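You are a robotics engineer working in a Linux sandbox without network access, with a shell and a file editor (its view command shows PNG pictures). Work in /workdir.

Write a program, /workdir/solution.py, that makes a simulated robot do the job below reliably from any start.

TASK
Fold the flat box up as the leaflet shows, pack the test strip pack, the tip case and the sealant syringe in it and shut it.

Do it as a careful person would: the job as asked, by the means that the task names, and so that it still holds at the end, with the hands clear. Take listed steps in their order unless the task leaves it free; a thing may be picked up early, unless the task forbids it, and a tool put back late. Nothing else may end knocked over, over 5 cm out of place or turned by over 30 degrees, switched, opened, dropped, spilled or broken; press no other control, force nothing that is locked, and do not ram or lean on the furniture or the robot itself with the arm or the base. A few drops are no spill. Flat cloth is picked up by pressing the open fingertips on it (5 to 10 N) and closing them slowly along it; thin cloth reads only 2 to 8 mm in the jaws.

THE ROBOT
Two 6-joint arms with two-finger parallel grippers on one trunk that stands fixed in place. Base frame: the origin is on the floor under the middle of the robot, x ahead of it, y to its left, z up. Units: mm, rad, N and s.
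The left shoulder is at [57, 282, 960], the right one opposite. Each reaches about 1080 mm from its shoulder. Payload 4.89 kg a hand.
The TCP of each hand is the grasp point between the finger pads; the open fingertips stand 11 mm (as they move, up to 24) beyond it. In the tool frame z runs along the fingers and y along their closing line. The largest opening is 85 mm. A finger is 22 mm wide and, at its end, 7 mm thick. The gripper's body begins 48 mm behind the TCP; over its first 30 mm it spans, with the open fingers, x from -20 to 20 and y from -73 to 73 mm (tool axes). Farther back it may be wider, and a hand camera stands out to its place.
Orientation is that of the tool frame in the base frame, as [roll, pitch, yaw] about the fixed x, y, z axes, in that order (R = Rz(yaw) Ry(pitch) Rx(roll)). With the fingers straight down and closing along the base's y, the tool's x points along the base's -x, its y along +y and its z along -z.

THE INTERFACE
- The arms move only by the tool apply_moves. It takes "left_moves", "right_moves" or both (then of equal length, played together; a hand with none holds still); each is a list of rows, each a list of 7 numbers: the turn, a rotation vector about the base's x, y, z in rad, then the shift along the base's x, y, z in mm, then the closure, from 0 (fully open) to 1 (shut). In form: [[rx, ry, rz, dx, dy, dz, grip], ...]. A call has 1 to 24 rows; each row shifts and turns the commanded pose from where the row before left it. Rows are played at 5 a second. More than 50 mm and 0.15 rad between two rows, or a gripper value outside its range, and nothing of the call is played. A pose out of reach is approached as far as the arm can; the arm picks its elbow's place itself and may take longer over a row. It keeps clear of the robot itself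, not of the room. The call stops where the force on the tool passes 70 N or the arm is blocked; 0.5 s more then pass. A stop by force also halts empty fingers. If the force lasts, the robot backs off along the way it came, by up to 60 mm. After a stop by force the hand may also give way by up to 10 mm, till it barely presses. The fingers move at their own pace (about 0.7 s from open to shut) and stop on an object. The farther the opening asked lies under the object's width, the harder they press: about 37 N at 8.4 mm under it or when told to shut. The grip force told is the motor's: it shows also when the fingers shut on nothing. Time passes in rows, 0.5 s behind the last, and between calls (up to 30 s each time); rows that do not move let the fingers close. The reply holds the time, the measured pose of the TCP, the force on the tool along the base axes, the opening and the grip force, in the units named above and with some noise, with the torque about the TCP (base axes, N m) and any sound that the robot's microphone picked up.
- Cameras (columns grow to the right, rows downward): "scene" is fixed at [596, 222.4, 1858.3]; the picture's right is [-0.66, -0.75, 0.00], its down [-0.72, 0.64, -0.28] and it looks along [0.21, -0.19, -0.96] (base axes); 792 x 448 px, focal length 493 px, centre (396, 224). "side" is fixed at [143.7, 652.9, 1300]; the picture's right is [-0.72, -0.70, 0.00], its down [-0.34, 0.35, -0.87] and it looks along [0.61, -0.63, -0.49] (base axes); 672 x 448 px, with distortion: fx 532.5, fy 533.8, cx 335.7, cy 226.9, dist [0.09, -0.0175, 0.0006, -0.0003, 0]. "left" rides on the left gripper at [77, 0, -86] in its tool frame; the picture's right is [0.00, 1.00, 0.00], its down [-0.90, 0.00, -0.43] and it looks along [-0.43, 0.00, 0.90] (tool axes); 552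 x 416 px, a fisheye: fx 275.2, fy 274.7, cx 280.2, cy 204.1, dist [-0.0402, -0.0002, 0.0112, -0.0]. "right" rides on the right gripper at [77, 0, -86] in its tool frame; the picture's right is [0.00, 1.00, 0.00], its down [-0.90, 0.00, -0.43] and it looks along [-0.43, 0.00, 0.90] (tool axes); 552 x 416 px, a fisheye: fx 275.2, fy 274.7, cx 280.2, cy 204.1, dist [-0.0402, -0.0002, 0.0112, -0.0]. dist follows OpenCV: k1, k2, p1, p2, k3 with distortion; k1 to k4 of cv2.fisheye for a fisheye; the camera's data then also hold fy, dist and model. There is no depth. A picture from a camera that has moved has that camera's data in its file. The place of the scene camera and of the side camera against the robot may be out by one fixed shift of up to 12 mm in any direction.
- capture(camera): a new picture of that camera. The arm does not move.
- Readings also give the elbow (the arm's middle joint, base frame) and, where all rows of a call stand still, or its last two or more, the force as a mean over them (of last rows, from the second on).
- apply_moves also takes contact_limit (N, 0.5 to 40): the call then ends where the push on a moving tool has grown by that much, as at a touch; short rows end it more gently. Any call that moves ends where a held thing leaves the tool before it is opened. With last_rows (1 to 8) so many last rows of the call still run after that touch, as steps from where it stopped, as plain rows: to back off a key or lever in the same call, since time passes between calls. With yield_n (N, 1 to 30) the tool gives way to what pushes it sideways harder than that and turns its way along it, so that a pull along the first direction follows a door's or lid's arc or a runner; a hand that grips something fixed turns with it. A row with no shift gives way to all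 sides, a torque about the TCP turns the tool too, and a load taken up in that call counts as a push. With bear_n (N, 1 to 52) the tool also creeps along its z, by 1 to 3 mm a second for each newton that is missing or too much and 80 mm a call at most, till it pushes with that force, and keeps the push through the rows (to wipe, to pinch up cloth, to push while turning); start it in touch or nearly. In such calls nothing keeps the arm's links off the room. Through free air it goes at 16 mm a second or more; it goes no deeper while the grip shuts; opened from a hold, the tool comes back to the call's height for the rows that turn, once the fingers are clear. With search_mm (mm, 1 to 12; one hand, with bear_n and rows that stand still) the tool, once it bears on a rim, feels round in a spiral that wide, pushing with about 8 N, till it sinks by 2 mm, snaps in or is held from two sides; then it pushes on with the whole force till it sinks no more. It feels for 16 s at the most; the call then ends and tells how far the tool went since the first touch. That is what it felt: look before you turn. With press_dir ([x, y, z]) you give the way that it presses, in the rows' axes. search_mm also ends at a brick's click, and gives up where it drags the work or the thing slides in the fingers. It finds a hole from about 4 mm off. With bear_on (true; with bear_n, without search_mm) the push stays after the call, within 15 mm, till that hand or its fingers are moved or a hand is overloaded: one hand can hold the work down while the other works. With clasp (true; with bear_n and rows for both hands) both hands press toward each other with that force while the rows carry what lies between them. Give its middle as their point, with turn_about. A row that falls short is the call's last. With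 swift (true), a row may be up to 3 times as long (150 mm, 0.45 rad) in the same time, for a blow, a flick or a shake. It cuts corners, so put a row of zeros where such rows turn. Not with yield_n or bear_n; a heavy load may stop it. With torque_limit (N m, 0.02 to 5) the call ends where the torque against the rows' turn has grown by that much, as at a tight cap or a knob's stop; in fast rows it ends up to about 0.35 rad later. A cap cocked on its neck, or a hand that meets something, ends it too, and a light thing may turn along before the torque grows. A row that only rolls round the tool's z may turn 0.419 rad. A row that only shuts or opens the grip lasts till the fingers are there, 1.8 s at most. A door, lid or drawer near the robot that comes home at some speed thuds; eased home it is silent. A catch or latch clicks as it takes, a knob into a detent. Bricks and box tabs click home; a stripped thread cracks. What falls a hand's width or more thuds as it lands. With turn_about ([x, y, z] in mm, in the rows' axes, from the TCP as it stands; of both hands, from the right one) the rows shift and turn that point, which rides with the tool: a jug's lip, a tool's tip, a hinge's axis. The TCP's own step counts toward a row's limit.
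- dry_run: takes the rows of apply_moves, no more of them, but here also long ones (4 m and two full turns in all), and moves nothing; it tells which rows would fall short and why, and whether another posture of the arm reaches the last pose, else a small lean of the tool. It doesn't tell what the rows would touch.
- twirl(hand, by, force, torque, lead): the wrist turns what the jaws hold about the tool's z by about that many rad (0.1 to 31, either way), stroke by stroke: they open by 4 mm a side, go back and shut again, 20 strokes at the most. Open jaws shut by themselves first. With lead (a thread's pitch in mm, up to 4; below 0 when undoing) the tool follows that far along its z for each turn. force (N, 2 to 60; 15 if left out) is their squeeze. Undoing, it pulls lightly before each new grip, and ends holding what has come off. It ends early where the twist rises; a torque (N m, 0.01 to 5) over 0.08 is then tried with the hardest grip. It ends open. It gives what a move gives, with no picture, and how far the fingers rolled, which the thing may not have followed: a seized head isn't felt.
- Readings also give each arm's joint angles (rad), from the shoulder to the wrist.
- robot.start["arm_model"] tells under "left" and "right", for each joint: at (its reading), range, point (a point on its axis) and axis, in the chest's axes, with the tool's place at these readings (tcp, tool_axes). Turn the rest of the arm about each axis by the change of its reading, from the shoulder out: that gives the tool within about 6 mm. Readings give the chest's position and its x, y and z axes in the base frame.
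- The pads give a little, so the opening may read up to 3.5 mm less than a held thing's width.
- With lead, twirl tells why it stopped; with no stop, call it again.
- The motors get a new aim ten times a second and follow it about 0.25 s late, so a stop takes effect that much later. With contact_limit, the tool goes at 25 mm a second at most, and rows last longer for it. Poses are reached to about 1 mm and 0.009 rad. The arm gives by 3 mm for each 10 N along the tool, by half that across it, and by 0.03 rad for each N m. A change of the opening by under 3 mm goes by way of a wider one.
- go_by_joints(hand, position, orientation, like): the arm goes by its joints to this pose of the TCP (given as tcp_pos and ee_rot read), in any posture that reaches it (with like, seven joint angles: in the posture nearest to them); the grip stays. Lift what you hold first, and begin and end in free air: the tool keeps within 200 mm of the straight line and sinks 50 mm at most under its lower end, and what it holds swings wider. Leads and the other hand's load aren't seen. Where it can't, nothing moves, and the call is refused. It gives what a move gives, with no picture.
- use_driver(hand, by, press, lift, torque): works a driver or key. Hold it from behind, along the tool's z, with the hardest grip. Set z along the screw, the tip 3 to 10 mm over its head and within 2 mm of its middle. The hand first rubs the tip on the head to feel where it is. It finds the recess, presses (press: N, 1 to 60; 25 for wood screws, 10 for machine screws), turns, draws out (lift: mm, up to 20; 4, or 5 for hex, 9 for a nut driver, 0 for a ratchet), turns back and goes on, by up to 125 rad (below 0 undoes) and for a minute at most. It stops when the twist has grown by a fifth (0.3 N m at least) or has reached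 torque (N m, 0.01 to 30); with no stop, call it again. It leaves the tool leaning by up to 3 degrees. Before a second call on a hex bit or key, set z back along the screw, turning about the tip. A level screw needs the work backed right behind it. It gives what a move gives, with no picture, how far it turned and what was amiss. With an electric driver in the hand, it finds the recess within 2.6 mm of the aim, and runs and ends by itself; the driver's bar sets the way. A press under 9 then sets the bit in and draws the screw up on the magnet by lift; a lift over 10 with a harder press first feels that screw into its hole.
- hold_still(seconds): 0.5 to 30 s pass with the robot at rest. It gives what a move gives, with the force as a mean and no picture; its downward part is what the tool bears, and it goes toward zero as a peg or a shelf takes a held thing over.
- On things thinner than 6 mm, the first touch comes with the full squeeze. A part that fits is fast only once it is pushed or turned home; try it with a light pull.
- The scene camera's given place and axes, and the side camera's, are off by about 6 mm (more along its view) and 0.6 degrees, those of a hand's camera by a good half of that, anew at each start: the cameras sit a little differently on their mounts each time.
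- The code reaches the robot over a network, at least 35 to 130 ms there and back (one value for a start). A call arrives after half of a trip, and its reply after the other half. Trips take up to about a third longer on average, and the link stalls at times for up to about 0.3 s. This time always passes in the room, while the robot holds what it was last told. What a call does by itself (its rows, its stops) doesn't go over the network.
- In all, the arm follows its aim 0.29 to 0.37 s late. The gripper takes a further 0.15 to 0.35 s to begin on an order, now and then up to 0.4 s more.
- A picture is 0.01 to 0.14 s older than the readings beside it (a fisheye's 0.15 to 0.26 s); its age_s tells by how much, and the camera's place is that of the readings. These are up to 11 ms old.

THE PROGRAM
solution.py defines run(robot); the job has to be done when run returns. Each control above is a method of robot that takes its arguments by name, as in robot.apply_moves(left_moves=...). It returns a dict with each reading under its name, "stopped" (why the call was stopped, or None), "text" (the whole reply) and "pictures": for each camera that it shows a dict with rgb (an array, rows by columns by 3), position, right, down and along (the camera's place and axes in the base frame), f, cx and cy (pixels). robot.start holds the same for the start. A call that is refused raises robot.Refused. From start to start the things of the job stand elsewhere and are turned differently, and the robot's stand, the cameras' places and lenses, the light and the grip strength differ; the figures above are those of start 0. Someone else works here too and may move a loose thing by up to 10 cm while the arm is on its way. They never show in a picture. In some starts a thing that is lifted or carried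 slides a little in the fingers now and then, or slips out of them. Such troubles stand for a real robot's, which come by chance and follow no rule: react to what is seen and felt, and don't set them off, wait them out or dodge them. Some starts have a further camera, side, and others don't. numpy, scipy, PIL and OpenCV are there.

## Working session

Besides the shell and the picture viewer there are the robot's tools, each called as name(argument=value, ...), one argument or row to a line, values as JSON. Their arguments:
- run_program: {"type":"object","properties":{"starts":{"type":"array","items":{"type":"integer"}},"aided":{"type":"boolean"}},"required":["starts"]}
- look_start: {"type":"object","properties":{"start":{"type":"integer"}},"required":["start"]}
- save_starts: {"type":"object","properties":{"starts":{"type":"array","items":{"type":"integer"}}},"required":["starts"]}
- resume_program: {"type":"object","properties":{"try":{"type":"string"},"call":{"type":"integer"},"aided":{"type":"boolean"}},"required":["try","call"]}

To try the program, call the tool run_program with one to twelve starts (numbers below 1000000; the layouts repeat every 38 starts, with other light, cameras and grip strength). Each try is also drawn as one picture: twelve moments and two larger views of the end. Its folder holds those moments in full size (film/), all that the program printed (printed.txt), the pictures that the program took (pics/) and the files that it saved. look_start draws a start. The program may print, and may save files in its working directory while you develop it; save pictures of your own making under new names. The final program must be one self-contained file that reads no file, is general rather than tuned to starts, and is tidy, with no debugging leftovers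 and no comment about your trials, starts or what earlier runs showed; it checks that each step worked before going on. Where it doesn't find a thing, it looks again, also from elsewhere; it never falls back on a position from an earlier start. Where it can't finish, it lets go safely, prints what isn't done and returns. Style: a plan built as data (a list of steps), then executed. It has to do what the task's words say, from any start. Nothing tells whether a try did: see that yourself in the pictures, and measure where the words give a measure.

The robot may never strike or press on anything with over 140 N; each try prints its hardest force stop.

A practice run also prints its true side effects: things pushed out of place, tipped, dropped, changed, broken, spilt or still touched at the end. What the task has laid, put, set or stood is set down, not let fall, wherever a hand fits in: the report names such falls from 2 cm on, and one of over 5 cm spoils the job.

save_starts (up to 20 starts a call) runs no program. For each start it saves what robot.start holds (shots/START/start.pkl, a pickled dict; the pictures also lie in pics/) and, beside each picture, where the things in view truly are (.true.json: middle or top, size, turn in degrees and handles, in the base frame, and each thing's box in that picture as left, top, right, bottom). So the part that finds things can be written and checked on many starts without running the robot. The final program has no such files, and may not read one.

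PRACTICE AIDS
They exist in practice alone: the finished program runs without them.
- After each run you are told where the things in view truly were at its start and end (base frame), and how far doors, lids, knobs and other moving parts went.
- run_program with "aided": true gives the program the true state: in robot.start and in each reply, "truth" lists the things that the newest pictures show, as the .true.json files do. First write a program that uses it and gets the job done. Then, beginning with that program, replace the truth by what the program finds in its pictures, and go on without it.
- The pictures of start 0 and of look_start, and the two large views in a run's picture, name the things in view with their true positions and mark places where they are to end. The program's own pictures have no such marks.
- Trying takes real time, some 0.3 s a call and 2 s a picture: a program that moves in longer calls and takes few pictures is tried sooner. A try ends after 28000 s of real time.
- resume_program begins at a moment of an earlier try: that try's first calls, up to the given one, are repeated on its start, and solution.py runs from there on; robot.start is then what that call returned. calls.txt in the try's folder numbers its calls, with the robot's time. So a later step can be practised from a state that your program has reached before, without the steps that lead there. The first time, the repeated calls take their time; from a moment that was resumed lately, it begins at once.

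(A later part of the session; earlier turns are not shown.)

```bash
cd /workdir && cmp solution.py dev/solution077.py && echo same && wc -l solution.py src/*.py && ls runs/077_start7725 runs/077_start7725/pics | head -80 && cat runs/077_start7725/printed.txt
```

```text
same
  1341 solution.py
    14 src/00_head.py
   234 src/10_motion.py
    75 src/15_box.py
   284 src/20_vision.py
   307 src/30_job.py
   365 src/40_fold.py
    62 src/50_plan.py
  2682 total
runs/077_start7725:
calls.txt
film
film.png
pics
printed.txt
solution.py

runs/077_start7725/pics:
000_left.json
000_left.png
000_right.json
000_right.png
000_scene.json
000_scene.png
000_side.json
000_side.png
004_left.json
004_left.png
005_right.json
005_right.png
006_scene.json
006_scene.png
008_left.json
008_left.png
011_left.json
011_left.png
014_left.json
014_left.png
019_right.json
019_right.png
022_right.json
022_right.png
025_right.json
025_right.png
031_left.json
031_left.png
032_right.json
032_right.png
035_right.json
035_right.png
041_right.json
041_right.png
046_right.json
046_right.png
064_right.json
064_right.png
070_right.json
070_right.png
076_right.json
076_right.png
092_right.json
092_right.png
097_right.json
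097_right.png
125_right.json
125_right.png
134_left.json
134_left.png
173_left.json
173_left.png
175_left.json
175_left.png
184_right.json
184_right.png
223_right.json
223_right.png
226_right.json
226_right.png
238_right.json
238_right.png
277_right.json
277_right.png
279_right.json
279_right.png
290_right.json
290_right.png
317_right.json
317_right.png
319_right.json
roll the front wall over into its slots: a side is not held upright
roll the front wall over into its slots: the box does not look as it should
roll the front wall over into its slots: the box does not look as it should
roll the front wall over into its slots: the box does not look as it should
roll the front wall over into its slots: the box does not look as it should
Not done: roll the front wall over into its slots; fold up the lid's wings and flap; fold up the back wall; pack the test strip pack; pack the tip case; pack the sealant syringe; shut the lid
```

```bash
cd /workdir && cat src/00_head.py src/10_motion.py src/15_box.py
```

```text
"""Fold up the flat box, pack the test strip pack, the tip case and the sealant syringe in it and shut it.

The file goes from the arms over the box's shape and the cameras to the single steps; PLAN, at its end, lists them.
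Lengths are in mm, angles in degrees and forces in N. Of the two hands, the "front" one is on the side of the box's
front wall and the "rear" one on the side of its lid.
"""
import re
from contextlib import suppress
from typing import Callable, NamedTuple

import cv2
import numpy as np
from scipy.spatial.transform import Rotation

TABLE = 740.0
OPEN = 85.0
REACH = 912.0
SHOULDER_TO_WRIST, WRIST_TO_TIP = 927.0, 295.0
UP = np.array([0.0, 0.0, 1.0])


class Trouble(Exception):
    """A step did not go as it should."""


def sin(degrees):
    return np.sin(np.radians(degrees))


def cos(degrees):
    return np.cos(np.radians(degrees))


def turn(axis, degrees):
    return Rotation.from_euler(axis, degrees, degrees=True).as_matrix()


def tool(yaw=0.0, lean_x=0.0, lean_y=0.0):
    """Fingers down, closing along y at yaw 0; the wrist leans toward +x and +y by the given angles."""
    return turn("y", lean_x) @ turn("x", -lean_y) @ turn("z", yaw) @ np.diag([-1.0, 1.0, -1.0])


def tip_beyond_tcp(width):
    """The fingers swing on links, so their ends stand farther out the more they are shut."""
    return 24.0 - 0.935 * (56.94 - np.sqrt(57.15 ** 2 - (width / 2 - 4.9) ** 2))


def rows_played(stopped, sent):
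    told = re.search(r"row (\d+)", stopped or "")
    return min(int(told.group(1)), sent) if told else sent


class Frame:
    """A frame on the table; with mirror -1 its y axis is reversed."""

    def __init__(self, x=0.0, y=0.0, yaw=0.0, mirror=1):
        self.x, self.y, self.yaw, self.mirror = x, y, yaw, mirror
        self.origin = np.array([x, y, TABLE])
        self.axes = turn("z", yaw) @ np.diag([1.0, mirror, 1.0])

    def world(self, points):
        return np.asarray(points, float) @ self.axes.T + self.origin

    def local(self, points):
        return (np.asarray(points, float) - self.origin) @ self.axes

    def world_rot(self, rot):
        return self.axes @ rot @ np.diag([1.0, self.mirror, 1.0])


ROOM = Frame()


class Hand:
    """One arm, steered by the point midway between the ends of its fingers."""

    def __init__(self, rig, name):
        self.rig, self.name = rig, name
        self.side = 1 if name == "left" else -1
        self.shoulder = np.array([60.0, 420.0 * self.side, 960.0])
        self.width, self.load_from = OPEN, None
        self.resync()

    def read(self, key):
        return np.array(self.rig.reply[f"{self.name}_{key}"], float)

    def measured_rot(self):
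        return Rotation.from_euler("xyz", self.read("ee_rot")).as_matrix()

    def measured_tip(self):
        return self.read("tcp_pos") + self.measured_rot()[:, 2] * tip_beyond_tcp(self.width)

    def resync(self):
        self.tip, self.rot = self.measured_tip(), self.measured_rot()

    def force(self, frame=ROOM):
        return self.read("ft_force") @ frame.axes

    def stretch(self, points):
        """How far out the arm has to reach for these points of the table."""
        return np.linalg.norm(np.asarray(points)[..., :2] - self.shoulder[:2], axis=-1)

    def within_reach(self, tip, rot):
        """The tip's place, drawn in toward the shoulder where the arm is too short for it."""
        x, y, z = tip - WRIST_TO_TIP * rot[:, 2] - self.shoulder
        return tip - np.array([x, y, 0.0]) * max(0.0, 1 - np.sqrt((SHOULDER_TO_WRIST ** 2 - z ** 2) / (x ** 2 + y ** 2)))

    def still(self, count):
        return [[0.0] * 6 + [1.0 - self.width / OPEN]] * count

    def send(self, rows, **options):
        return self.rig.apply(**{f"{self.name}_moves": rows}, **options)

    def wait(self, rows=3):
        self.send(self.still(rows))

    def rows_to(self, tip, rot, width, step):
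        """Rows that carry the commanded pose straight to the given one."""
        swing = Rotation.from_matrix(rot @ self.rot.T).as_rotvec()
        count = int(max(1, np.ceil(np.linalg.norm(tip - self.tip) / step),
                        np.ceil(np.linalg.norm(swing) / min(0.12, step / 80))))
        rows = []
        before = self.tip - self.rot[:, 2] * tip_beyond_tcp(self.width)
        for part in np.arange(1, count + 1) / count:
            opening = self.width + part * (width - self.width)
            along = Rotation.from_rotvec(swing * part).apply(self.rot[:, 2])
            tcp = self.tip + part * (tip - self.tip) - along * tip_beyond_tcp(opening)
            rows.append([float(v) for v in (*swing / count, *tcp - before, np.clip(1 - opening / OPEN, 0, 1))])
            before = tcp
        self.tip, self.rot, self.width = tip, rot, float(width)
        return rows

    def move(self, frame, points, rot=None, width=None, step=30.0, settle=2, **options):
        """Go through the points; rot and width are one value or one for each point.

        Returns whether a contact_limit ended the move; any other stop is Trouble.
        """
        points = np.reshape(points, (-1, 3))
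        rots = [self.rot] if rot is None else [frame.world_rot(r) for r in np.reshape(rot, (-1, 3, 3))]
        rots = np.broadcast_to(rots, (len(points), 3, 3))
        widths = np.broadcast_to(self.width if width is None else width, len(points))
        goals = list(zip(map(self.within_reach, frame.world(points), rots), rots, widths))
        for _ in range(5):
            rows, owners = [], []
            for number, (point, to_rot, to_width) in enumerate(goals):
                rows += self.rows_to(point, to_rot.copy(), to_width, step)
                owners += [number] * (len(rows) - len(owners))
            stopped, row = self.play(rows + self.still(settle), **options)
            if not stopped:
                return False
            if "contact_limit" in options and "as much as was asked" in stopped:
                return True
            if "left the tool" not in stopped or self.load_from:
                break
            goals = goals[owners[min(row, len(owners) - 1)]:]
        raise Trouble(f"the {self.name} arm {stopped}")

    def play(self, rows, **options):
        """Send any number of rows; returns why and in which row they were stopped."""
        for first in range(0, len(rows), 24):
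            chunk = rows[first:first + 24]
            stopped = self.send(chunk, **options)
            if stopped:
                row = rows_played(stopped, len(chunk)) - 1
                self.width = OPEN * (1 - chunk[row][6])
                self.wait()
                self.resync()
                return stopped, first + row
        return None, len(rows)

    def true_up(self):
        """In free air: take out what the arm is off from where it should be."""
        for _ in range(2):
            shift = self.tip - self.measured_tip()
            swing = Rotation.from_matrix(self.rot @ self.measured_rot().T).as_rotvec()
            if np.linalg.norm(shift) < 0.9 and np.linalg.norm(swing) < 0.012:
                break
            self.send([[*map(float, swing), *map(float, shift), 1.0 - self.width / OPEN]] + self.still(2))

    def grip(self, width):
        """Set the opening while the wrist stands still; returns the opening that results."""
        self.tip = self.tip + self.rot[:, 2] * (tip_beyond_tcp(width) - tip_beyond_tcp(self.width))
        self.width = float(width)
        self.wait(4)
        return float(self.read("grip_width"))

    def hop(self, frame, point, rot=None, width=None, via=(), height=100.0, exact=True):
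        """Up, across and gently down to a point."""
        x, y, z = frame.local(self.tip)
        height = max(height, point[2])
        if z < height - 1:
            self.move(frame, (x, y, height), settle=0)
        rot = tool() if rot is None else rot
        if self.rot[0, 0] + frame.world_rot(rot)[0, 0] > -0.5 and self.rot[1, 0] * frame.world_rot(rot)[1, 0] < 0:
            self.move(ROOM, ROOM.local(self.tip), tool(), settle=0)
        self.move(frame, [(*p[:2], height) for p in (*via, point)], rot, width, step=40)
        if point[2] < height and self.move(frame, point, step=25, contact_limit=12):
            raise Trouble(f"something is in the way of the {self.name} hand")
        if exact:
            self.true_up()

    def press(self, force, rows=6):
        """Bear down on what lies under the fingers and keep the push."""
        push = {"bear_n": force, "bear_on": True, "press_dir": [0, 0, -1]}
        self.send(self.still(rows), **push)
        for _ in range(2):
            drift = self.force() * [1, 1, 0]
            if np.linalg.norm(drift) < 2.5:
                break
            self.send([[0.0, 0.0, 0.0, *map(float, drift / 3), 1 - self.width / OPEN]] + self.still(4), **push)
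        self.tip = self.measured_tip()

    def lift_off(self, shift=(0, 0, 30)):
        self.move(ROOM, ROOM.local(self.tip) + shift, step=5, settle=3)
        self.tip = self.measured_tip()


class Rig:
    def __init__(self, robot):
        self.robot, self.reply, self.heard_click = robot, robot.start, False
        self.left, self.right = self.hands = Hand(self, "left"), Hand(self, "right")

    def apply(self, **arguments):
        """Move the arms; returns why they were stopped or fell short, or None."""
        try:
            self.reply = self.robot.apply_moves(**arguments)
        except self.robot.Refused as refusal:
            raise Trouble(f"a move was refused: {refusal}") from refusal
        self.heard_click |= "click" in self.reply["text"]
        short = re.search(r"out of reach.*", self.reply["text"])
        return self.reply["stopped"] or (short and short.group())

    def move_both(self, frames, poses):
        """Keep each hand at its (hand, point, turn) in a frame that moves on from row to row."""
        frames = frames + frames[-1:] * 3
        while frames:
            stopped = self.apply(**{
                f"{hand.name}_moves": [hand.rows_to(frame.world(point), frame.world_rot(rot), hand.width, 50)[0]
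                                       for frame in frames[:24]] for hand, point, rot in poses})
            if stopped:
                for hand in self.hands:
                    hand.wait()
                    hand.resync()
                if "left the tool" not in stopped:
                    raise Trouble(f"the arms {stopped}")
            frames = frames[rows_played(stopped, 24):]


SIDE_X, EAR_Y, WALL_Y, FLAP_Y = 96.5, 88.2, 91.5, 315.6
WALL_HEIGHT, LID_LENGTH = 51.0, 173.1
SIGNS = {"near": -1, "far": 1}


class Panel:
    """A panel of the flat box. In the box's frame x leads away from the robot and y toward the lid."""

    def __init__(self, parent, crease, outward, outline):
        self.parent = parent
        self.crease, self.outward = np.array([*crease, 0.0]), np.array([*outward, 0.0])
        corners = np.array([(*corner, 1.5) for corner in outline])
        self.length = float(((corners - self.crease) @ self.outward).max())
        self.rim = np.vstack([np.linspace(a, b, 1 + int(np.linalg.norm(b - a) / 5), endpoint=False)
                              for a, b in zip(corners, np.roll(corners, -1, axis=0))])

    def point(self, out, height, aside=0.0):
        return self.crease + self.outward * out + UP * height + [0.0, aside, 0.0]

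    def flank(self, out, height, aside=0.0):
        """Where the fingertip is when its flat flank is at (out, height) from the crease."""
        return self.point(out + 10.7, height, aside)


def cut_blank():
    def both(half):
        return half + [(-x, y) for x, y in reversed(half)]

    panels = {
        "floor": Panel(None, (0, 0), (0, 1), both([(96.5, -91.5), (96.5, 91.5)])),
        "front wall": Panel("floor", (0, -91.5), (0, -1), both([(97.5, -91.5), (97.5, -142.6)])),
        "wall top": Panel("front wall", (0, -142.6), (0, -1), both([(95, -142.6), (95, -149.5)])),
        "inner wall": Panel("wall top", (0, -149.5), (0, -1), both(
            [(94, -149.5), (91, -199.5), (70, -199.5), (69, -202.5), (38, -202.5), (37, -199.5)])),
        "back wall": Panel("floor", (0, 91.5), (0, 1), both([(97.5, 91.5), (97.5, 142.5)])),
        "lid": Panel("back wall", (0, 142.5), (0, 1), both([(92, 142.5), (92, 315.6)])),
        "flap": Panel("lid", (0, 315.6), (0, 1), both([(86.5, 315.6), (75, 358.5)])),
    }
    for side, sign in SIGNS.items():
        def put(name, parent, crease, outward, outline):
            panels[f"{side} {name}"] = Panel(parent, *(np.multiply(part, (sign, 1)) for part in (crease, outward, outline)))

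        ear = [(99.7, 88.2), (145.7, 88.2), (145.7, 128)]
        put("side", "floor", (96.5, -20), (1, 0), [(96.5, -88.2), (147.7, -88.2), (147.7, 88.2), (96.5, 88.2)])
        put("back ear", f"{side} side", (126, 88.2), (0, 1), ear + [(136, 146.5), (99.7, 146.5)])
        put("front ear", f"{side} side", (118, -88.2), (0, -1), np.multiply(ear + [(136, 148.2), (99.7, 148.2)], (1, -1)))
        put("wing", "lid", (92, 240), (1, 0), [(92, 149), (112, 156), (127, 173), (135, 196), (135, 292), (92, 308)])
    return panels


PANELS = cut_blank()


def folded(angles):
    """The rim and the face's normal of each panel, with the creases folded up by the given angles."""
    placed, shape = {None: (np.eye(3), np.zeros(3))}, {}
    for name, panel in PANELS.items():
        rot, shift = placed[panel.parent]
        pivot = panel.crease + UP * 1.5
        bend = cv2.Rodrigues(np.cross(panel.outward, UP) * np.radians(angles.get(name, 0.0)))[0]
        rot, shift = placed[name] = rot @ bend, shift + rot @ (pivot - bend @ pivot)
        shape[name] = panel.rim @ rot.T + shift, rot[:, 2]
    return shape


def crease_point(angle, along, outside=0.0):
    """(outward, height) of a point on a panel that is folded up by angle, seen from its crease."""
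    return np.array([along * cos(angle) + outside * sin(angle), 1.5 + along * sin(angle) - outside * cos(angle)])


def lid_point(wall, lid, along, outside=1.5):
    """(y, z) of a point of the lid, with the back wall and the lid folded up by these angles."""
    return crease_point(wall, WALL_HEIGHT) + crease_point(wall + lid, along, outside) + [WALL_Y, -1.5]
```

```bash
cd /workdir && cat src/40_fold.py
```

```text
class Fold(NamedTuple):
    """How a panel is folded: pushed up to swing degrees, it springs back to rest; under least it is folded again."""
    name: str
    swing: float
    rest: float
    least: float
    force: float
    via: tuple
    aside: float = 0.0
    lap: float = 14.0


FRONT = Panel(None, (0, -WALL_Y), (0, -1), [(0, -199.5)])
BACK = Panel(None, (0, WALL_Y), (0, 1), [(0, FLAP_Y + 1)])


def loosen(hand, box, panel, force, top, rows):
    """Push the finger's flank against a flat panel's edge and take the edge up by friction, so far that it stays ajar."""
    def on_edge(angle):
        give = np.interp(angle, (0, 12, 28, 46), (0, 0.024, 0.03, 0.07))
        return panel.flank(reach * (1 - give) * cos(angle), (panel.length - 2) * sin(angle) - 1.5)

    angles = np.cumsum(np.linspace(1.0, 12.0, 40)) * np.degrees(1 / panel.length)
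    stages = [[0.0]] * 2 + [angles[angles < 30], angles[(angles >= 30) & (angles < top + 3)]]
    for _ in range(3):
        reach = panel.length - 3
        hand.move(box, [panel.flank(panel.length + 5, -2.5), panel.flank(reach, -2.5)], step=3)
        for stage in stages:
            push = hand.force(box) @ panel.outward
            if stage is stages[-1] and push < 1.5:
                break
            reach -= np.clip((force - push) / 2.5, -1, 3)
            hand.move(box, [on_edge(angle) for angle in stage], step=10, settle=rows if stage is stages[-1] else 2)
        hand.move(box, [panel.flank(panel.length + 4, height) for height in (box.local(hand.tip)[2], 4)], step=10, settle=0)
        if push >= 1.5:
            return


def fold(hand, box, how, now, toward):
    """Push one panel round its crease and keep it there until the crease has set."""
    panel = PANELS[how.name]
    rot = tool(90 * toward * abs(panel.outward[1]))
    hand.hop(box, panel.flank(panel.length + 7, 9), rot, 0, [how.via])
    if now < 12:
        loosen(hand, box, panel, how.force, 40, 5)
    swing = how.swing + (8 if now > how.least - 12 else 0)
    arc = [crease_point(a, panel.length, 1.5) - [0, how.lap] for a in np.arange(15, 91, 7.5)]
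    arc += [crease_point(a, panel.length - how.lap, 1.5) for a in np.linspace(90, swing, 2 + int(swing - 90) // 10)[1:]]
    arc = [panel.flank(out, max(height, 0.5), how.aside) for out, height in arc]
    hand.move(box, [panel.flank(panel.length + 4, 4, how.aside)] + arc, step=9, settle=20)
    hand.move(box, arc[-3:3:-2] + [panel.flank(panel.length + 2, panel.length * 0.55, how.aside)], step=20, settle=0)
    hand.hop(box, (*how.via, 100), rot, exact=False)


def fold_up(bench, folds, worker, hold_y, hold_force=35, look_y=0):
    """One hand holds the box down while the other folds panels, until all of them stand as they should."""
    hand, holder, toward = (bench.front, bench.rear, 1) if worker == "front" else (bench.rear, bench.front, -1)
    for _ in range(4):
        due = [how for how in folds if bench.angles[how.name] < how.least]
        if not due:
            return
        bench.hold(holder, hold_y, hold_force)
        for how in due:
            fold(hand, bench.box, how, bench.angles[how.name], toward)
            bench.angles[how.name] = how.rest
        holder.lift_off()
        bench.park(holder)
        bench.inspect(hand, look_y, [how.name for how in folds])
    raise Trouble("a panel does not stay up")


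def under_edge(panel, angle, lean, lap, reach=None):
    """Tip and turn of a finger that leans outward under a panel's edge and reaches by lap beyond it."""
    out, height = crease_point(angle, reach or panel.length, 1.5)
    lap = min(lap, (height - 14 * sin(lean) - 1) / cos(lean))
    tip = panel.point(out + 7 * cos(lean) - lap * sin(lean), height - 7 * sin(lean) - lap * cos(lean))
    return tip, tool(lean_y=lean * panel.outward[1])


def heave(hand, box, panel, first, laps):
    """Raise a long panel that stands ajar by more than the first angle to upright."""
    way = [under_edge(panel, a, np.interp(a, (30, 75), (20, 0)), np.interp(a, (50, 90), laps)) for a in range(first, 91, 3)]
    hand.hop(box, way[0][0] + panel.outward * panel.length * 0.16, way[0][1], 0, height=panel.length)
    hand.move(box, *zip(*way), step=8, settle=0)


def raise_front(bench):
    """Lift the front wall off the table, get a finger under it and push it upright until its crease has set."""
    def rise():
        return bench.angles["front wall"] + bench.angles["wall top"] / 2

    hand = bench.front
    for _ in range(4):
        bench.hold(bench.rear, 90, 35)
        if rise() < 5:
            hand.hop(bench.box, FRONT.flank(FRONT.length + 7, 9), tool(90), 0)
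            loosen(hand, bench.box, FRONT, 9, 45, 15)
        heave(hand, bench.box, FRONT, 9, (14, 16))
        hand.move(bench.box, FRONT.point(-7, 88), step=5, settle=20)
        hand.move(bench.box, FRONT.point(FRONT.length + 7, 88), step=15, settle=0)
        bench.rear.lift_off()
        bench.park(bench.rear)
        bench.angles.update({"front wall": 45, "wall top": 15})
        bench.inspect(hand, -20, ["front wall", "wall top"])
        if rise() > 36:
            return
    raise Trouble("the front wall does not come off the table")


def pinch(hand, box, panel, aside, height, rot):
    """Draw a half-raised panel upright with one finger and shut the other on it."""
    def point(out):
        return panel.point(out, height, aside)

    hand.hop(box, point(19), rot, 56.0)
    hand.move(box, point(-14.5), step=6, settle=0)
    hand.move(box, [point(out) for out in np.linspace(-14.5, 0, 8)], width=np.linspace(56, 10, 8), settle=1)
    hand.move(box, point(0), width=0, settle=4)
    if hand.read("grip_width") < 1.2:
        raise Trouble("a panel is not between the fingers")


def pin_sides(bench):
    """The front hand holds the near side upright; the rear hand draws up the far one and bears on both back ears."""
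    def tip(angle):
        along, inward, finger = (41.8, 53.9, 42.5) if angle < 62 else (45.1, 47.7, 49.5)
        out, height = crease_point(angle, along, -inward)
        return np.array([SIDE_X + out - finger, EAR_Y, height - 2.0])

    bench.hold(bench.rear, 70, 35)
    box, rest = bench.box, bench.angles["far side"]
    pinch(bench.front, box, PANELS["near side"], -30, 24, tool(90))
    bench.rear.lift_off()
    bench.rear.hop(box, tip(rest) + UP * 12, tool(-90), OPEN, via=[(40, 250)])
    for angle in np.linspace(rest, 90, 5):
        bench.rear.move(box, tip(angle), step=3)
    bench.rear.press(9)
    if not 38 < box.local(bench.rear.tip)[2] < 53:
        raise Trouble("the rear hand does not rest on the back ears")
    bench.front.move(ROOM, ROOM.local(bench.front.tip), width=30, settle=3)
    bench.front.hop(box, (-100, -150, 108), tool(45), exact=False)
    check_held_tray(bench)


def check_held_tray(bench):
    """See that the rear hand holds both sides upright. Returns whether the front wall stands too."""
    view = bench.look(bench.front, bench.box, (40, -130, 200))
    *sides, front = (search_angle([view], bench.box, bench.angles, name) for name in WALLS)
    if min(sides) < 75:
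        raise Trouble("a side is not held upright")
    return front > 70


def squeeze_wall(hand, box):
    """Squeeze the inner wall against the front wall, rocking the hand so that the tabs ride over the floor.

    Returns where along y the wall then stands.
    """
    hand.move(box, (0, -79, 14), width=36, step=2)
    for _ in range(4):
        hand.move(box, (0, -80, 14), tool(lean_y=10), 28, step=3)
        for lean in (10, 5, 0, -4, 0):
            hand.move(box, (0, -86 + lean / 4, 14), tool(lean_y=lean), 0, step=3, settle=4)
        if hand.read("grip_width") < 11.5:
            hand.wait(15)
            break
    wall = box.local(hand.measured_tip())[1]
    hand.move(box, (0, wall, 15), width=30, settle=4)
    return wall


def curl_wall(hand, box):
    """Raise the straight front wall and bend it over the ears, opening the hand so that it ends astride the wall."""
    def tip(roof, width):
        top = min(90.0, 0.72 * (roof - 90))
        along, corner = (36.0, 7.0) if roof <= 180 else (29.0, 0.0)
        out, height = crease_point(91, 51.1) + crease_point(91 + top, 6.9) + crease_point(roof, along, 1.5) - [0, 3.0]
        return np.array([0.0, -WALL_Y - out - corner - width / 2, height])

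    heave(hand, box, FRONT, 30, (12, 17))
    hand.move(box, [tip(roof, 0) for roof in range(105, 166, 15)], step=1.5)
    for width in (12, 24, 36, 48):
        hand.move(box, tip(165, width), width=width, step=3, settle=1)
    hand.move(box, [tip(roof, 48) for roof in (180, 190, 200, 210)], step=4)


def gather_wall(hand, box):
    """Get astride a front wall that has been rolled over before, whether it has sprung open again or not."""
    def pose(out, lean, width):
        return FRONT.point(out - width / 2 * cos(lean), 38 + width / 2 * sin(lean)), tool(lean_y=-lean), width

    hand.hop(box, *pose(65, 40, OPEN), height=130)
    for out, lean, width in ((0, 40, OPEN), (0, 40, 70), (0, 40, 54), (2, 20, 48), (12, 0, 48)):
        hand.move(box, *pose(out, lean, width), step=4)


def look_at_walls(bench):
    bench.park(bench.rear)
    bench.inspect(bench.front, 0, WALLS)


def roll_front(bench):
    """With the sides held upright: raise the front wall, roll it over the ears and press its tabs into the slots."""
    pin_sides(bench)
    hand, box = bench.front, bench.box
    for _ in range(4):
        if bench.angles["inner wall"] > 25:
            gather_wall(hand, box)
        else:
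            curl_wall(hand, box)
        bench.angles.update(ROLLED)
        hand.move(box, (0, -84.5, 15), step=3)
        wall = squeeze_wall(hand, box)
        if check_held_tray(bench):
            hand.move(box, (0, wall, 100), tool(90), 0)
            hand.hop(box, (0, wall, 64), tool(90))
            hand.move(box, (0, wall, 55), step=2)
            hand.press(35, rows=22)
            hand.lift_off()
        if bench.rig.heard_click:
            break
    else:
        raise Trouble("the tabs do not click home")
    bench.rear.lift_off()
    bench.angles.update(TRAY)
    look_at_walls(bench)
    if min(bench.angles[name] for name in TRAY) < 80:
        raise Trouble("the tray does not stand")


def raise_back(bench):
    """Lift the lid off the table by its flap, then push the back wall upright until its crease has set."""
    def grasp(angle):
        slant = 4 + 0.72 * angle
        y, z = lid_point(angle, 0, LID_LENGTH + 1, 0)
        return (0.0, y - 16 * sin(slant), z + 16 * cos(slant)), tool(lean_y=-slant)

    hand, box = bench.rear, bench.box
    bench.park(hand)
    bench.front.hop(box, (0, -50, 9), tool(90), 0)
    bench.front.move(box, (0, -50, 2.5), step=3)
    bench.front.press(25)
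    if bench.angles["back wall"] < 9:
        pinch(hand, box, PANELS["flap"], 0, 18, tool(lean_y=-4))
        hand.move(box, *zip(*map(grasp, range(0, 63, 2))), step=10, settle=18)
        hand.move(box, *zip(*map(grasp, (50, 40, 30))), step=15)
        hand.move(box, grasp(30)[0], width=60.0, settle=3)
        hand.move(ROOM, ROOM.local(hand.tip - hand.rot[:, 2] * 50), step=15, settle=0)
    heave(hand, box, BACK, 9, (26, 26))
    hand.move(box, lid_tip(12, 146), step=8, settle=10)
    hand.move(box, [(0, 190, 185), (0, 330, 185)], step=12, settle=0)
    bench.park(hand)
    bench.front.lift_off()
    bench.angles["back wall"] = 30
    bench.inspect(bench.front, 0, ["back wall"])
    if bench.angles["back wall"] < 18:
        raise Trouble("the back wall has not come up")


def lid_tip(lid, along):
    y, z = lid_point(90, lid, along)
    return np.array([0.0, y + 7.0, z])


def astride(gap, width=OPEN, behind=0.0):
    """Tip and turn of a hand with one finger behind the back wall and the other on the lid, which is gap degrees ajar."""
    heel = np.array([WALL_Y + 0.5 + behind, 30.0])
    toe = min((lid_point(90, 90 - gap, along) for along in np.arange(40, 110, 0.25)),
              key=lambda point: abs(np.linalg.norm(heel - point) - OPEN - 7))
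    line = (heel - toe) / np.linalg.norm(heel - toe)
    return (0.0, *toe + line * (7 + width / 2)), tool(lean_y=np.degrees(np.arcsin(-line[1])))


def bring_over(hand, box, creased):
    """Push the back wall upright and the lid half shut.

    A lid that is creased already is not pushed before the wall is up, or its wings would catch on the back ears.
    """
    if creased:
        hand.hop(box, (0, 260, 16), tool(lean_y=50), 0)
        way = [((0, 125, 16), 50), ((0, 111, 27), 50), ((0, 100, 38), 45), ((0, 99, 57), 45), (lid_tip(56, 25), 30)]
    else:
        heave(hand, box, BACK, 9, (26, 26))
        way = [(lid_tip(lid, along), 10) for lid, along in ((15, 146), (30, 146), (42, 130))]
    for point, lean in [*way, (lid_tip(52, 100), 10)]:
        if hand.move(box, point, tool(lean_y=lean), step=8, contact_limit=15):
            raise Trouble("the lid catches")


def lower_lid(front, rear, box, creased):
    """While the front hand holds the tray's rim, the rear hand lowers the lid and keeps it ajar, astride the back wall."""
    front.hop(box, (0, -95, 68), tool(90, 0, -30), 0)
    front.move(box, (0, -95, 54), step=3)
    front.press(15)
    bring_over(rear, box, creased)
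    for width in (0, 20, 40, 60, OPEN):
        rear.move(box, *astride(32, width, 18 if creased else 10), width=width, step=5, settle=1)
    rear.move(box, *astride(32), step=3)
    front.send([[0, 0, 0, *map(float, box.axes @ (0, -4, 4)), 1.0]] * 3 + front.still(2))
    front.tip = front.measured_tip()
    front.move(box, [(0, -150, 70), (0, -160, 140)], step=12)
    front.true_up()


def nail(y, z):
    """Where the tip of the slanting front hand is when its foremost edge is at (y, z)."""
    return np.array([0.0, y - 11 * cos(30), z - 11 * sin(30)])


def bend_flap(front, rear, box, creased):
    """Bend the flap in until it hangs behind the front wall: from above, or end on if the lid is creased and would sag."""
    def on_flap(droop):
        return nail(*lid_point(90, 66, LID_LENGTH, 0) + crease_point(180 + droop, 30, 1.5) - [0, 1.5])

    if creased:
        rear.move(box, *astride(10), step=4)
        front.move(box, [(0, -160, 57), (0, -125, 57)], tool(90, 0, 8), step=5)
        rear.move(box, *astride(22), step=4)
        front.move(box, [(0, -115, 62), (0, -88, 66)], tool(90), step=3)
    else:
        rear.move(box, *astride(22), step=4)
        front.move(box, [on_flap(droop) for droop in (-30, 0, 20, 35, 50, 65)] + [nail(-75, 90)], step=4)


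def tuck_flap(front, rear, box):
    """The front hand guides the flap into the tray while the rear hand lowers the lid, and presses the lid home."""
    for gap, y, z in ((19, -75, 81), (15, -75, 72), (11, -77, 66)):
        front.move(box, nail(y, z), step=4, settle=0)
        rear.move(box, *astride(gap), step=4, settle=0)
    front.move(box, [nail(-105, 68), nail(-105, 115)], tool(90, 0, -30), step=12, settle=0)
    if rear.force()[2] > 15:
        raise Trouble("the lid does not go down")
    front.move(box, nail(-45, 115), step=12, settle=0)
    front.move(box, nail(-45, 64), step=4, settle=20)
    rear.move(box, [box.local(rear.tip) + shift for shift in ((0, 8, 5), (0, 40, 110))], step=6)
    front.move(box, nail(-45, 100), step=6)


def shut(bench):
    """Shut the lid and look, from above and from the side, that it stays level with the rim."""
    bench.park(bench.rear)
    bench.inspect(bench.front, 0, ["back wall", "lid"])
    creased = bench.angles["lid"] > 25
    lower_lid(bench.front, bench.rear, bench.box, creased)
    bend_flap(bench.front, bench.rear, bench.box, creased)
    tuck_flap(bench.front, bench.rear, bench.box)
    hand = bench.rear
    bench.park(bench.front)
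    bench.angles.update({"back wall": 88, "lid": 92, "flap": 86})
    for _ in range(3):
        views = [bench.look(hand, bench.box, (40, 0, 270))]
        if search_angle(views, bench.box, bench.angles, "back wall") < 75:
            bench.angles.update({"back wall": 46, "lid": 49, "flap": 45})
            raise Trouble("the lid has sprung open")
        hand.move(bench.box, (40, 0, 170))
        views += [bench.look(hand, bench.box, (0, 110, 120), tool(-90, 0, 45))]
        bench.park(hand)
        bench.measure(views)
        if search_angle(views, bench.box, bench.angles, "lid") >= 89:
            return
        hand.hop(bench.box, (0, -45, 100), width=0)
        hand.move(bench.box, (0, -45, 53), step=4, settle=20)
    raise Trouble("the lid is not shut")
```

```bash
cd /workdir && cat src/50_plan.py
```

```text
BACK_EARS = [Fold(f"{side} back ear", 157, 89, 82, 8, (126 * sign, 200)) for side, sign in SIGNS.items()]
FRONT_EARS = [Fold(f"{side} front ear", 157, 89, 82, 8, (118 * sign, -170)) for side, sign in SIGNS.items()]
SIDES = [Fold(f"{side} side", 101, 52, 45, 10, (140 * sign, -140)) for side, sign in SIGNS.items()]
WINGS = [Fold(f"{side} wing", 165, 90, 85, 10, (140 * sign, 330), 38, 12) for side, sign in SIGNS.items()]
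FLAP = [Fold("flap", 99, 57, 42, 10, (0, 375))]
TRIES = 5


class Step(NamedTuple):
    """A step of the plan. Its action checks its own result; the remedies are steps to take before it is tried again."""
    title: str
    action: Callable
    arguments: dict = {}
    remedies: tuple = ()


FIND_THINGS = Step("find the things", find_things)
SET_ASIDE = Step("set aside what lies in the way", set_aside, remedies=(FIND_THINGS,))
CLEAR = (FIND_THINGS, SET_ASIDE)
SLIDE = Step("slide the flat box into place", slide_to_site, remedies=CLEAR)

PLAN = [
    Step("find the flat box", survey),
    FIND_THINGS,
    Step("choose where to fold", choose_site),
    SET_ASIDE,
    SLIDE,
    Step("fold up the back ears", fold_up, dict(folds=BACK_EARS, worker="rear", hold_y=-60), (*CLEAR, SLIDE)),
    Step("fold up the front ears", fold_up, dict(folds=FRONT_EARS, worker="front", hold_y=70), (*CLEAR, SLIDE)),
    Step("fold up the sides", fold_up, dict(folds=SIDES, worker="front", hold_y=70), (*CLEAR, SLIDE)),
    Step("fold up the front wall", raise_front, remedies=CLEAR),
    Step("roll the front wall over into its slots", roll_front, remedies=(Step("see how the walls stand", look_at_walls),)),
    Step("fold up the lid's wings and flap", fold_up,
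         dict(folds=WINGS + FLAP, worker="rear", hold_y=150, hold_force=45, look_y=250), CLEAR),
    Step("fold up the back wall", raise_back, remedies=CLEAR),
    Step("pack the test strip pack", pack, dict(thing=STRIPS, x=-26, y=54)),
    Step("pack the tip case", pack, dict(thing=CASE, x=47, y=3)),
    Step("pack the sealant syringe", pack, dict(thing=SYRINGE, x=-20, y=-40)),
    Step("shut the lid", shut),
]


def attempt(bench, step):
    """Carry out one step of the plan, letting go and starting it anew where it fails."""
    for failures in range(TRIES):
        try:
            for part in (*step.remedies, step) if failures else (step,):
                part.action(bench, **part.arguments)
            return True
        except Trouble as trouble:
            print(f"{step.title}: {trouble}")
            bench.let_go()
    return False


def run(robot):
    bench = Bench(robot)
    for number, step in enumerate(PLAN):
        if not attempt(bench, step):
            print("Not done:", "; ".join(left.title for left in PLAN[number:]))
            return
    print("The box is folded, packed and shut.")
```

```bash
cd /workdir && cat src/30_job.py
```

```text
INSET = 121.0
WALLS = ("near side", "far side", "front wall")
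ROLLED = {"front wall": 47, "wall top": 47, "inner wall": 54}
TRAY = {"front wall": 90, "wall top": 86, "inner wall": 94, "near side": 89, "far side": 89}


class Bench:
    """The robot at the table, with what it has seen of the box and the things."""

    def __init__(self, robot):
        self.rig = Rig(robot)
        self.cameras = {name: Camera() for name in ("left", "right", "scene")}
        self.edge = self.box = self.site = self.front = self.rear = None
        self.angles = dict.fromkeys(PANELS, 0.0)
        self.places = {}

    def view(self, camera):
        return View(self.rig.robot.capture(camera=camera)["pictures"][camera], self.cameras[camera])

    def look(self, hand, frame, point, rot=None):
        hand.hop(frame, point, rot, OPEN, exact=False)
        return self.view(hand.name)

    def park(self, hand):
        point = (self.edge + 150 if self.edge else 680, 430 * hand.side, 240)
        if np.linalg.norm(ROOM.world(point) - hand.tip) > 10:
            hand.hop(ROOM, point, width=OPEN, exact=False)

    def overview(self):
        for hand in self.rig.hands:
            self.park(hand)
        return [self.view(hand.name) for hand in self.rig.hands]

    def let_go(self):
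        """Put back what is carried, open the hands and take them away."""
        for hand in self.rig.hands:
            with suppress(Trouble):
                hand.wait()
                hand.resync()
                if hand.load_from and hand.read("grip_width") > 10:
                    set_down(hand, hand.load_from, 0.0, 220)
            hand.load_from = None
            with suppress(Trouble):
                if hand.read("finger_force") > 8 and 1.5 < hand.read("grip_width") < OPEN - 25:
                    hand.move(ROOM, ROOM.local(hand.tip) * [1, 1, 0], contact_limit=4)
                    hand.grip(float(hand.read("grip_width")) + 25)
                hand.lift_off()
        for hand in self.rig.hands:
            with suppress(Trouble):
                self.park(hand)

    def measure(self, views, creases=()):
        """Take the box's pose and the angles of these creases from the views; search for it if it was moved."""
        guess = self.box
        for _ in range(3):
            angles = dict(self.angles)
            if creases:
                guess = fit_box(views, guess, angles, creases)[0]
            for crease in creases:
                angles[crease] = search_angle(views, guess, angles, crease)
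            box, angles, share = fit_box(views, guess, angles, creases)
            if share > 0.6:
                self.box, self.angles = box, angles
                return
            guess = search_box(views, guess, self.angles, self.box.yaw + np.arange(-48, 49, 4))
        raise Trouble("the box does not look as it should")

    def inspect(self, hand, y, creases=()):
        """Look down on the box from two sides."""
        toward = 1 if hand is self.front else -1
        self.measure([self.look(hand, self.box, (0, y + 45 * toward, 200), tool(90 * toward)),
                      self.look(hand, self.box, (40, y, 200))], creases)

    def other(self, hand):
        return self.rig.right if hand is self.rig.left else self.rig.left

    def hold(self, hand, y, force):
        """One hand holds the box down with both fingertips; the other looks whether it has kept its place."""
        box = self.box
        self.park(self.other(hand))
        hand.hop(box, (0, y, 9), width=OPEN)
        hand.move(box, (0, y, 2.5), step=3)
        hand.press(force)
        self.measure([self.look(self.other(hand), box, (40, y + (230 if hand is self.front else -230), 200))])
        if np.linalg.norm(self.box.origin - box.origin) > 8 or abs(self.box.yaw - box.yaw) > 2.5:
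            raise Trouble("the box has been moved")
        self.box = box

    def hand_for(self, place):
        return self.rig.left if place.y > self.box.world((0, 60, 0))[1] else self.rig.right

    def is_packed(self, thing, slack=0.0):
        """Whether the thing lies in the tray, clear of where the lid's wings and flap go."""
        return (np.abs(self.box.local(thing.footprint(self.places[thing]))[:, :2]) - (91, 88)).max() <= slack

    def search(self, thing, views=()):
        """Find a thing in the given views; while it is not clearly seen, look from one place after another."""
        def all_views():
            yield views or self.overview()
            for hand in self.rig.hands:
                self.park(self.other(hand))
                for y, yaw in ((560, 0), (300, 60), (30, -60)):
                    yield [self.look(hand, ROOM, (self.edge + 220, y * hand.side, 240), tool(yaw * hand.side))]
                self.park(hand)

        best = None
        for batch in all_views():
            best = clearest([best, *(thing.spot(view, self.edge) for view in batch)])
            if best and best.doubt < 1.2:
                break
        best = best or thing.spot(self.view("scene"), self.edge)
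        if not best:
            raise Trouble(f"the {thing.name} is not to be seen")
        self.places[thing] = best.pose


def survey(bench):
    """Find the table's edge and the flat box, and learn from the box how the hand cameras sit."""
    rig, wide = bench.rig, bench.overview()
    box = search_box(wide + [bench.view("scene")], Frame(*GRID.mean(axis=(0, 1))), {}, range(0, 360, 5))
    mirror = 1 if cos(box.yaw) > 0 else -1
    box = fit_box(wide, Frame(box.x, box.y, (box.yaw + 90) % 180 - 90, mirror), {})[0]
    close = []
    for hand in rig.hands:
        middle = Frame(min(box.x, 760), np.clip(box.world((0, 70, 0))[1], -100, 100), 0, hand.side)
        close += [bench.look(hand, middle, point, tool(yaw)) for point, yaw in
                  (((0, 70, 140), -80), ((0, -10, 140), 70), ((30, 40, 240), 0))]
        bench.park(hand)
    bench.box, _, share = fit_box(close, box, {}, mounts=[bench.cameras[hand.name].mount for hand in rig.hands],
                                  reaches=(18, 12, 7, 4, 3, 3))
    if share < 0.7:
        raise Trouble("the flat box is not clearly seen")
    bench.front, bench.rear = (rig.right, rig.left) if mirror > 0 else (rig.left, rig.right)
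    bench.edge = find_table_edge(wide + close, bench.box)


def find_things(bench):
    views = bench.overview()
    for thing in THINGS:
        bench.search(thing, views)
    for hand in bench.rig.hands:
        bench.park(hand)


def between(first, last, part):
    pairs = (first.x, last.x), (first.y, last.y), (first.yaw, last.yaw)
    return Frame(*(a + part * (b - a) for a, b in pairs), last.mirror)


def room_round(box, site):
    """A plan of how far each place is outside the room that the box needs on its way to the site and there."""
    def distance(frames):
        taken = paint(GRID.shape[:2], [to_cells(frame.world(panel.rim)) for frame in frames for panel in PANELS.values()])
        return cv2.distanceTransform((taken == 0).astype(np.uint8), cv2.DIST_L2, 5) * CELL

    return np.minimum(distance([between(box, site, part) for part in np.linspace(0, 1, 9)]) - 10, distance([site]) - 38)


def choose_site(bench):
    """Near the table's edge, where both arms reach their panels and the fewest things are in the way."""
    def cost(site):
        stretch = max(bench.front.stretch(site.world([(161, -20, 0), (0, 150, 0)])).max(),
                      bench.rear.stretch(site.world([(126, 50, 0), (170, 150, 0)])).max())
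        room = room_round(bench.box, site)
        in_way = sum(sample(room, to_cells(thing.footprint(place))).min() < 0 for thing, place in bench.places.items())
        return 100 * max(0, stretch - REACH) + 300 * in_way + abs(site.y - bench.box.y)

    mirror = bench.box.mirror
    bench.site = min((Frame(bench.edge + INSET, y * mirror, 0, mirror) for y in range(-150, -10, 10)), key=cost)


def free_spot(bench, thing, room):
    """The nearest bare piece of table, on the thing's side, that is clear of the box and of the other things."""
    place, hand = bench.places[thing], bench.hand_for(bench.places[thing])
    view = bench.look(hand, ROOM, (bench.edge + 200, 430 * hand.side, 280))
    pixels = view.from_above(0.0)
    bare = ((np.abs(sample(view.warm, pixels)) < 0.13) & (np.abs(sample(view.green, pixels)) < 0.1)
            & (sample(view.light, pixels) < 0.45) & (sample(view.free, pixels) > 0.99) & (GRID[..., 0] > bench.edge + 25))
    bare = cv2.medianBlur(bare.astype(np.uint8), 3)
    for other, at in sorted(bench.places.items(), key=lambda entry: entry[0] is not thing):
        outline = cv2.convexHull(to_cells(other.footprint(at)).astype(np.int32))
        cv2.fillConvexPoly(bare, outline, int(other is thing))
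        cv2.polylines(bare, [outline], True, int(other is thing), 9 if other is thing else 1)
    clear = np.minimum(cv2.distanceTransform(bare, cv2.DIST_L2, 5) * CELL - 35, room - 15)
    spots = [Frame(bench.edge + x, y * hand.side) for x in range(100, 340, 15) for y in range(200, 660, 15)]
    return min((spot for spot in spots if hand.stretch(spot.origin) < REACH), key=lambda spot: (
        np.linalg.norm(spot.origin - place.origin) - 30 * min(0, sample(clear, to_cells(thing.footprint(spot))).min())))


def set_aside(bench):
    """Move the things that lie in the box's way."""
    room = room_round(bench.box, bench.site)
    for thing in THINGS:
        if sample(room, to_cells(thing.footprint(bench.places[thing]))).min() < 0:
            spot = free_spot(bench, thing, room)
            hand = pick_up(bench, thing)
            set_down(hand, spot, 0.0, 40)
            bench.search(thing, [bench.look(hand, spot, (0, 0, 120))])
            bench.park(hand)
            if np.linalg.norm(bench.places[thing].origin - spot.origin) > 25:
                raise Trouble(f"the {thing.name} does not lie where it was put")


def slide_to_site(bench):
    """The hands set their fingers astride two opposite corners of the flat box and slide it over the table."""
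    def corners(sign):
        return [(bench.front, np.array([82.2 * sign, -193.3, -1]), tool(-46.7 * sign)),
                (bench.rear, np.array([-70.0 * sign, 352.0, -1]), tool(-52.5 * sign))]

    for _ in range(5):
        expected = bench.box
        bench.measure([bench.look(bench.front, bench.box, (10, 20, 200))])
        box, site = bench.box, bench.site
        if np.linalg.norm(box.origin - expected.origin) > 30:
            raise Trouble("the flat box is not where it was left")
        if np.abs(site.local(box.origin) / (6, 12, 1)).max() < 1 and abs(box.yaw) < 2:
            return
        cage = min(map(corners, (-1, 1)), key=lambda both: max(hand.stretch(box.world(point)) for hand, point, _ in both))
        for hand, point, rot in cage:
            hand.hop(box, point + UP * 10, rot, 70)
            hand.move(box, point, step=3)
        for hand, point, _ in cage:
            hand.move(box, [point] * 4, width=[60, 53, 48, 45], settle=3)
        length = max(np.linalg.norm(site.world(point) - box.world(point)) for _, point, _ in cage)
        bench.rig.move_both([between(box, site, part) for part in np.linspace(0, 1, 3 + int(length / 6))], cage)
        bench.box = site
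        for hand, point, _ in cage:
            hand.move(site, [point + UP, point + UP * 10], width=70, step=3)
        bench.park(bench.rear)
    raise Trouble("the flat box does not slide into place")


def pick_up(bench, thing):
    """Look at a thing from close above until it lies under the hand, then grasp it. Returns the hand."""
    above = 90
    for _ in range(6):
        place = bench.places[thing]
        place = Frame(place.x, place.y, (place.yaw + 90) % 180 - 90)
        hand = bench.hand_for(place)
        bench.park(bench.other(hand))
        rot = place.axes.T @ tool(place.yaw, -max(0.0, hand.stretch(place.origin) - REACH) / 5)
        hand.hop(place, (0, 0, above), rot, OPEN, height=ROOM.local(hand.tip)[2])
        sighting = thing.spot(bench.view(hand.name), bench.edge)
        if not sighting:
            above += 30
            bench.search(thing)
            continue
        seen = bench.places[thing] = sighting.pose
        if np.linalg.norm(seen.origin - place.origin) < 5 and abs(sin(seen.yaw - place.yaw)) < 0.08:
            break
    else:
        raise Trouble(f"the {thing.name} is not where it was seen")
    hand.move(place, (0, 0, 60), width=thing.width + 20)
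    if hand.move(place, (0, 0, 5), contact_limit=6) and place.local(hand.tip)[2] > 11:
        raise Trouble(f"the fingers do not get down beside the {thing.name}")
    hand.move(place, (0, 0, 5.5), width=thing.width)
    if not 10 < hand.grip(0.0) < thing.width + 5:
        raise Trouble(f"the {thing.name} is not between the fingers")
    hand.load_from = place
    return hand


def set_down(hand, place, floor, height, via=()):
    """Carry what the hand holds to a place, lower it until it touches and let go."""
    held = float(hand.read("grip_width"))
    short = tip_beyond_tcp(0.0) - tip_beyond_tcp(held)
    hand.hop(place, (0, 0, height), via=[place.local(point) for point in via], height=height)
    if abs(hand.read("grip_width") - held) > 5:
        raise Trouble("a thing slipped out of the fingers")
    if hand.move(place, (0, 0, floor + 2 - short), contact_limit=4) and place.local(hand.tip)[2] > floor + 32:
        raise Trouble("something is in the way of the thing in the hand")
    hand.load_from = None
    hand.grip(held + 10)
    hand.move(ROOM, ROOM.local(hand.tip) + UP * 70, step=15, settle=0)


def place_in_box(bench, thing, x, y):
    """The place nearest to the planned one that leaves the fingers room beside what is packed already."""
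    def cost(place):
        gaps = [np.linalg.norm(thing.spine(place)[:, None] - other.spine(at), axis=2).min()
                - (thing.width + other.width) / 2 for other, at in bench.places.items() if other is not thing]
        return np.linalg.norm(box.local(place.origin) - (x, y, 0)) + 20 * max(0, 8 - min(gaps))

    box, limit = bench.box, 82 - thing.length / 2
    middles = box.world([(u, v, 0) for u in np.linspace(-limit, limit, 27) for v in range(-46, 55, 2)])
    return min((Frame(*middle[:2], box.yaw) for middle in middles), key=cost)


def pack(bench, thing, x, y):
    """Lay a thing into the box; one from beyond the lid goes round the lid's far side."""
    try:
        hand = pick_up(bench, thing)
    except Trouble:
        if not bench.is_packed(thing, slack=10):
            raise
        bench.let_go()
        return
    start = bench.box.local(hand.tip)[1]
    via = bench.box.world([(170, start, 0), (170, 150, 0)]) if start > 150 else ()
    set_down(hand, place_in_box(bench, thing, x, y), 3.0, 110 if len(via) else 76, via)
    view = bench.look(hand, bench.box, (30, 0, 200))
    bench.measure([view], ["back wall"])
    bench.search(thing, [view])
    if not bench.is_packed(thing):
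        raise Trouble(f"the {thing.name} does not lie in the box")
```

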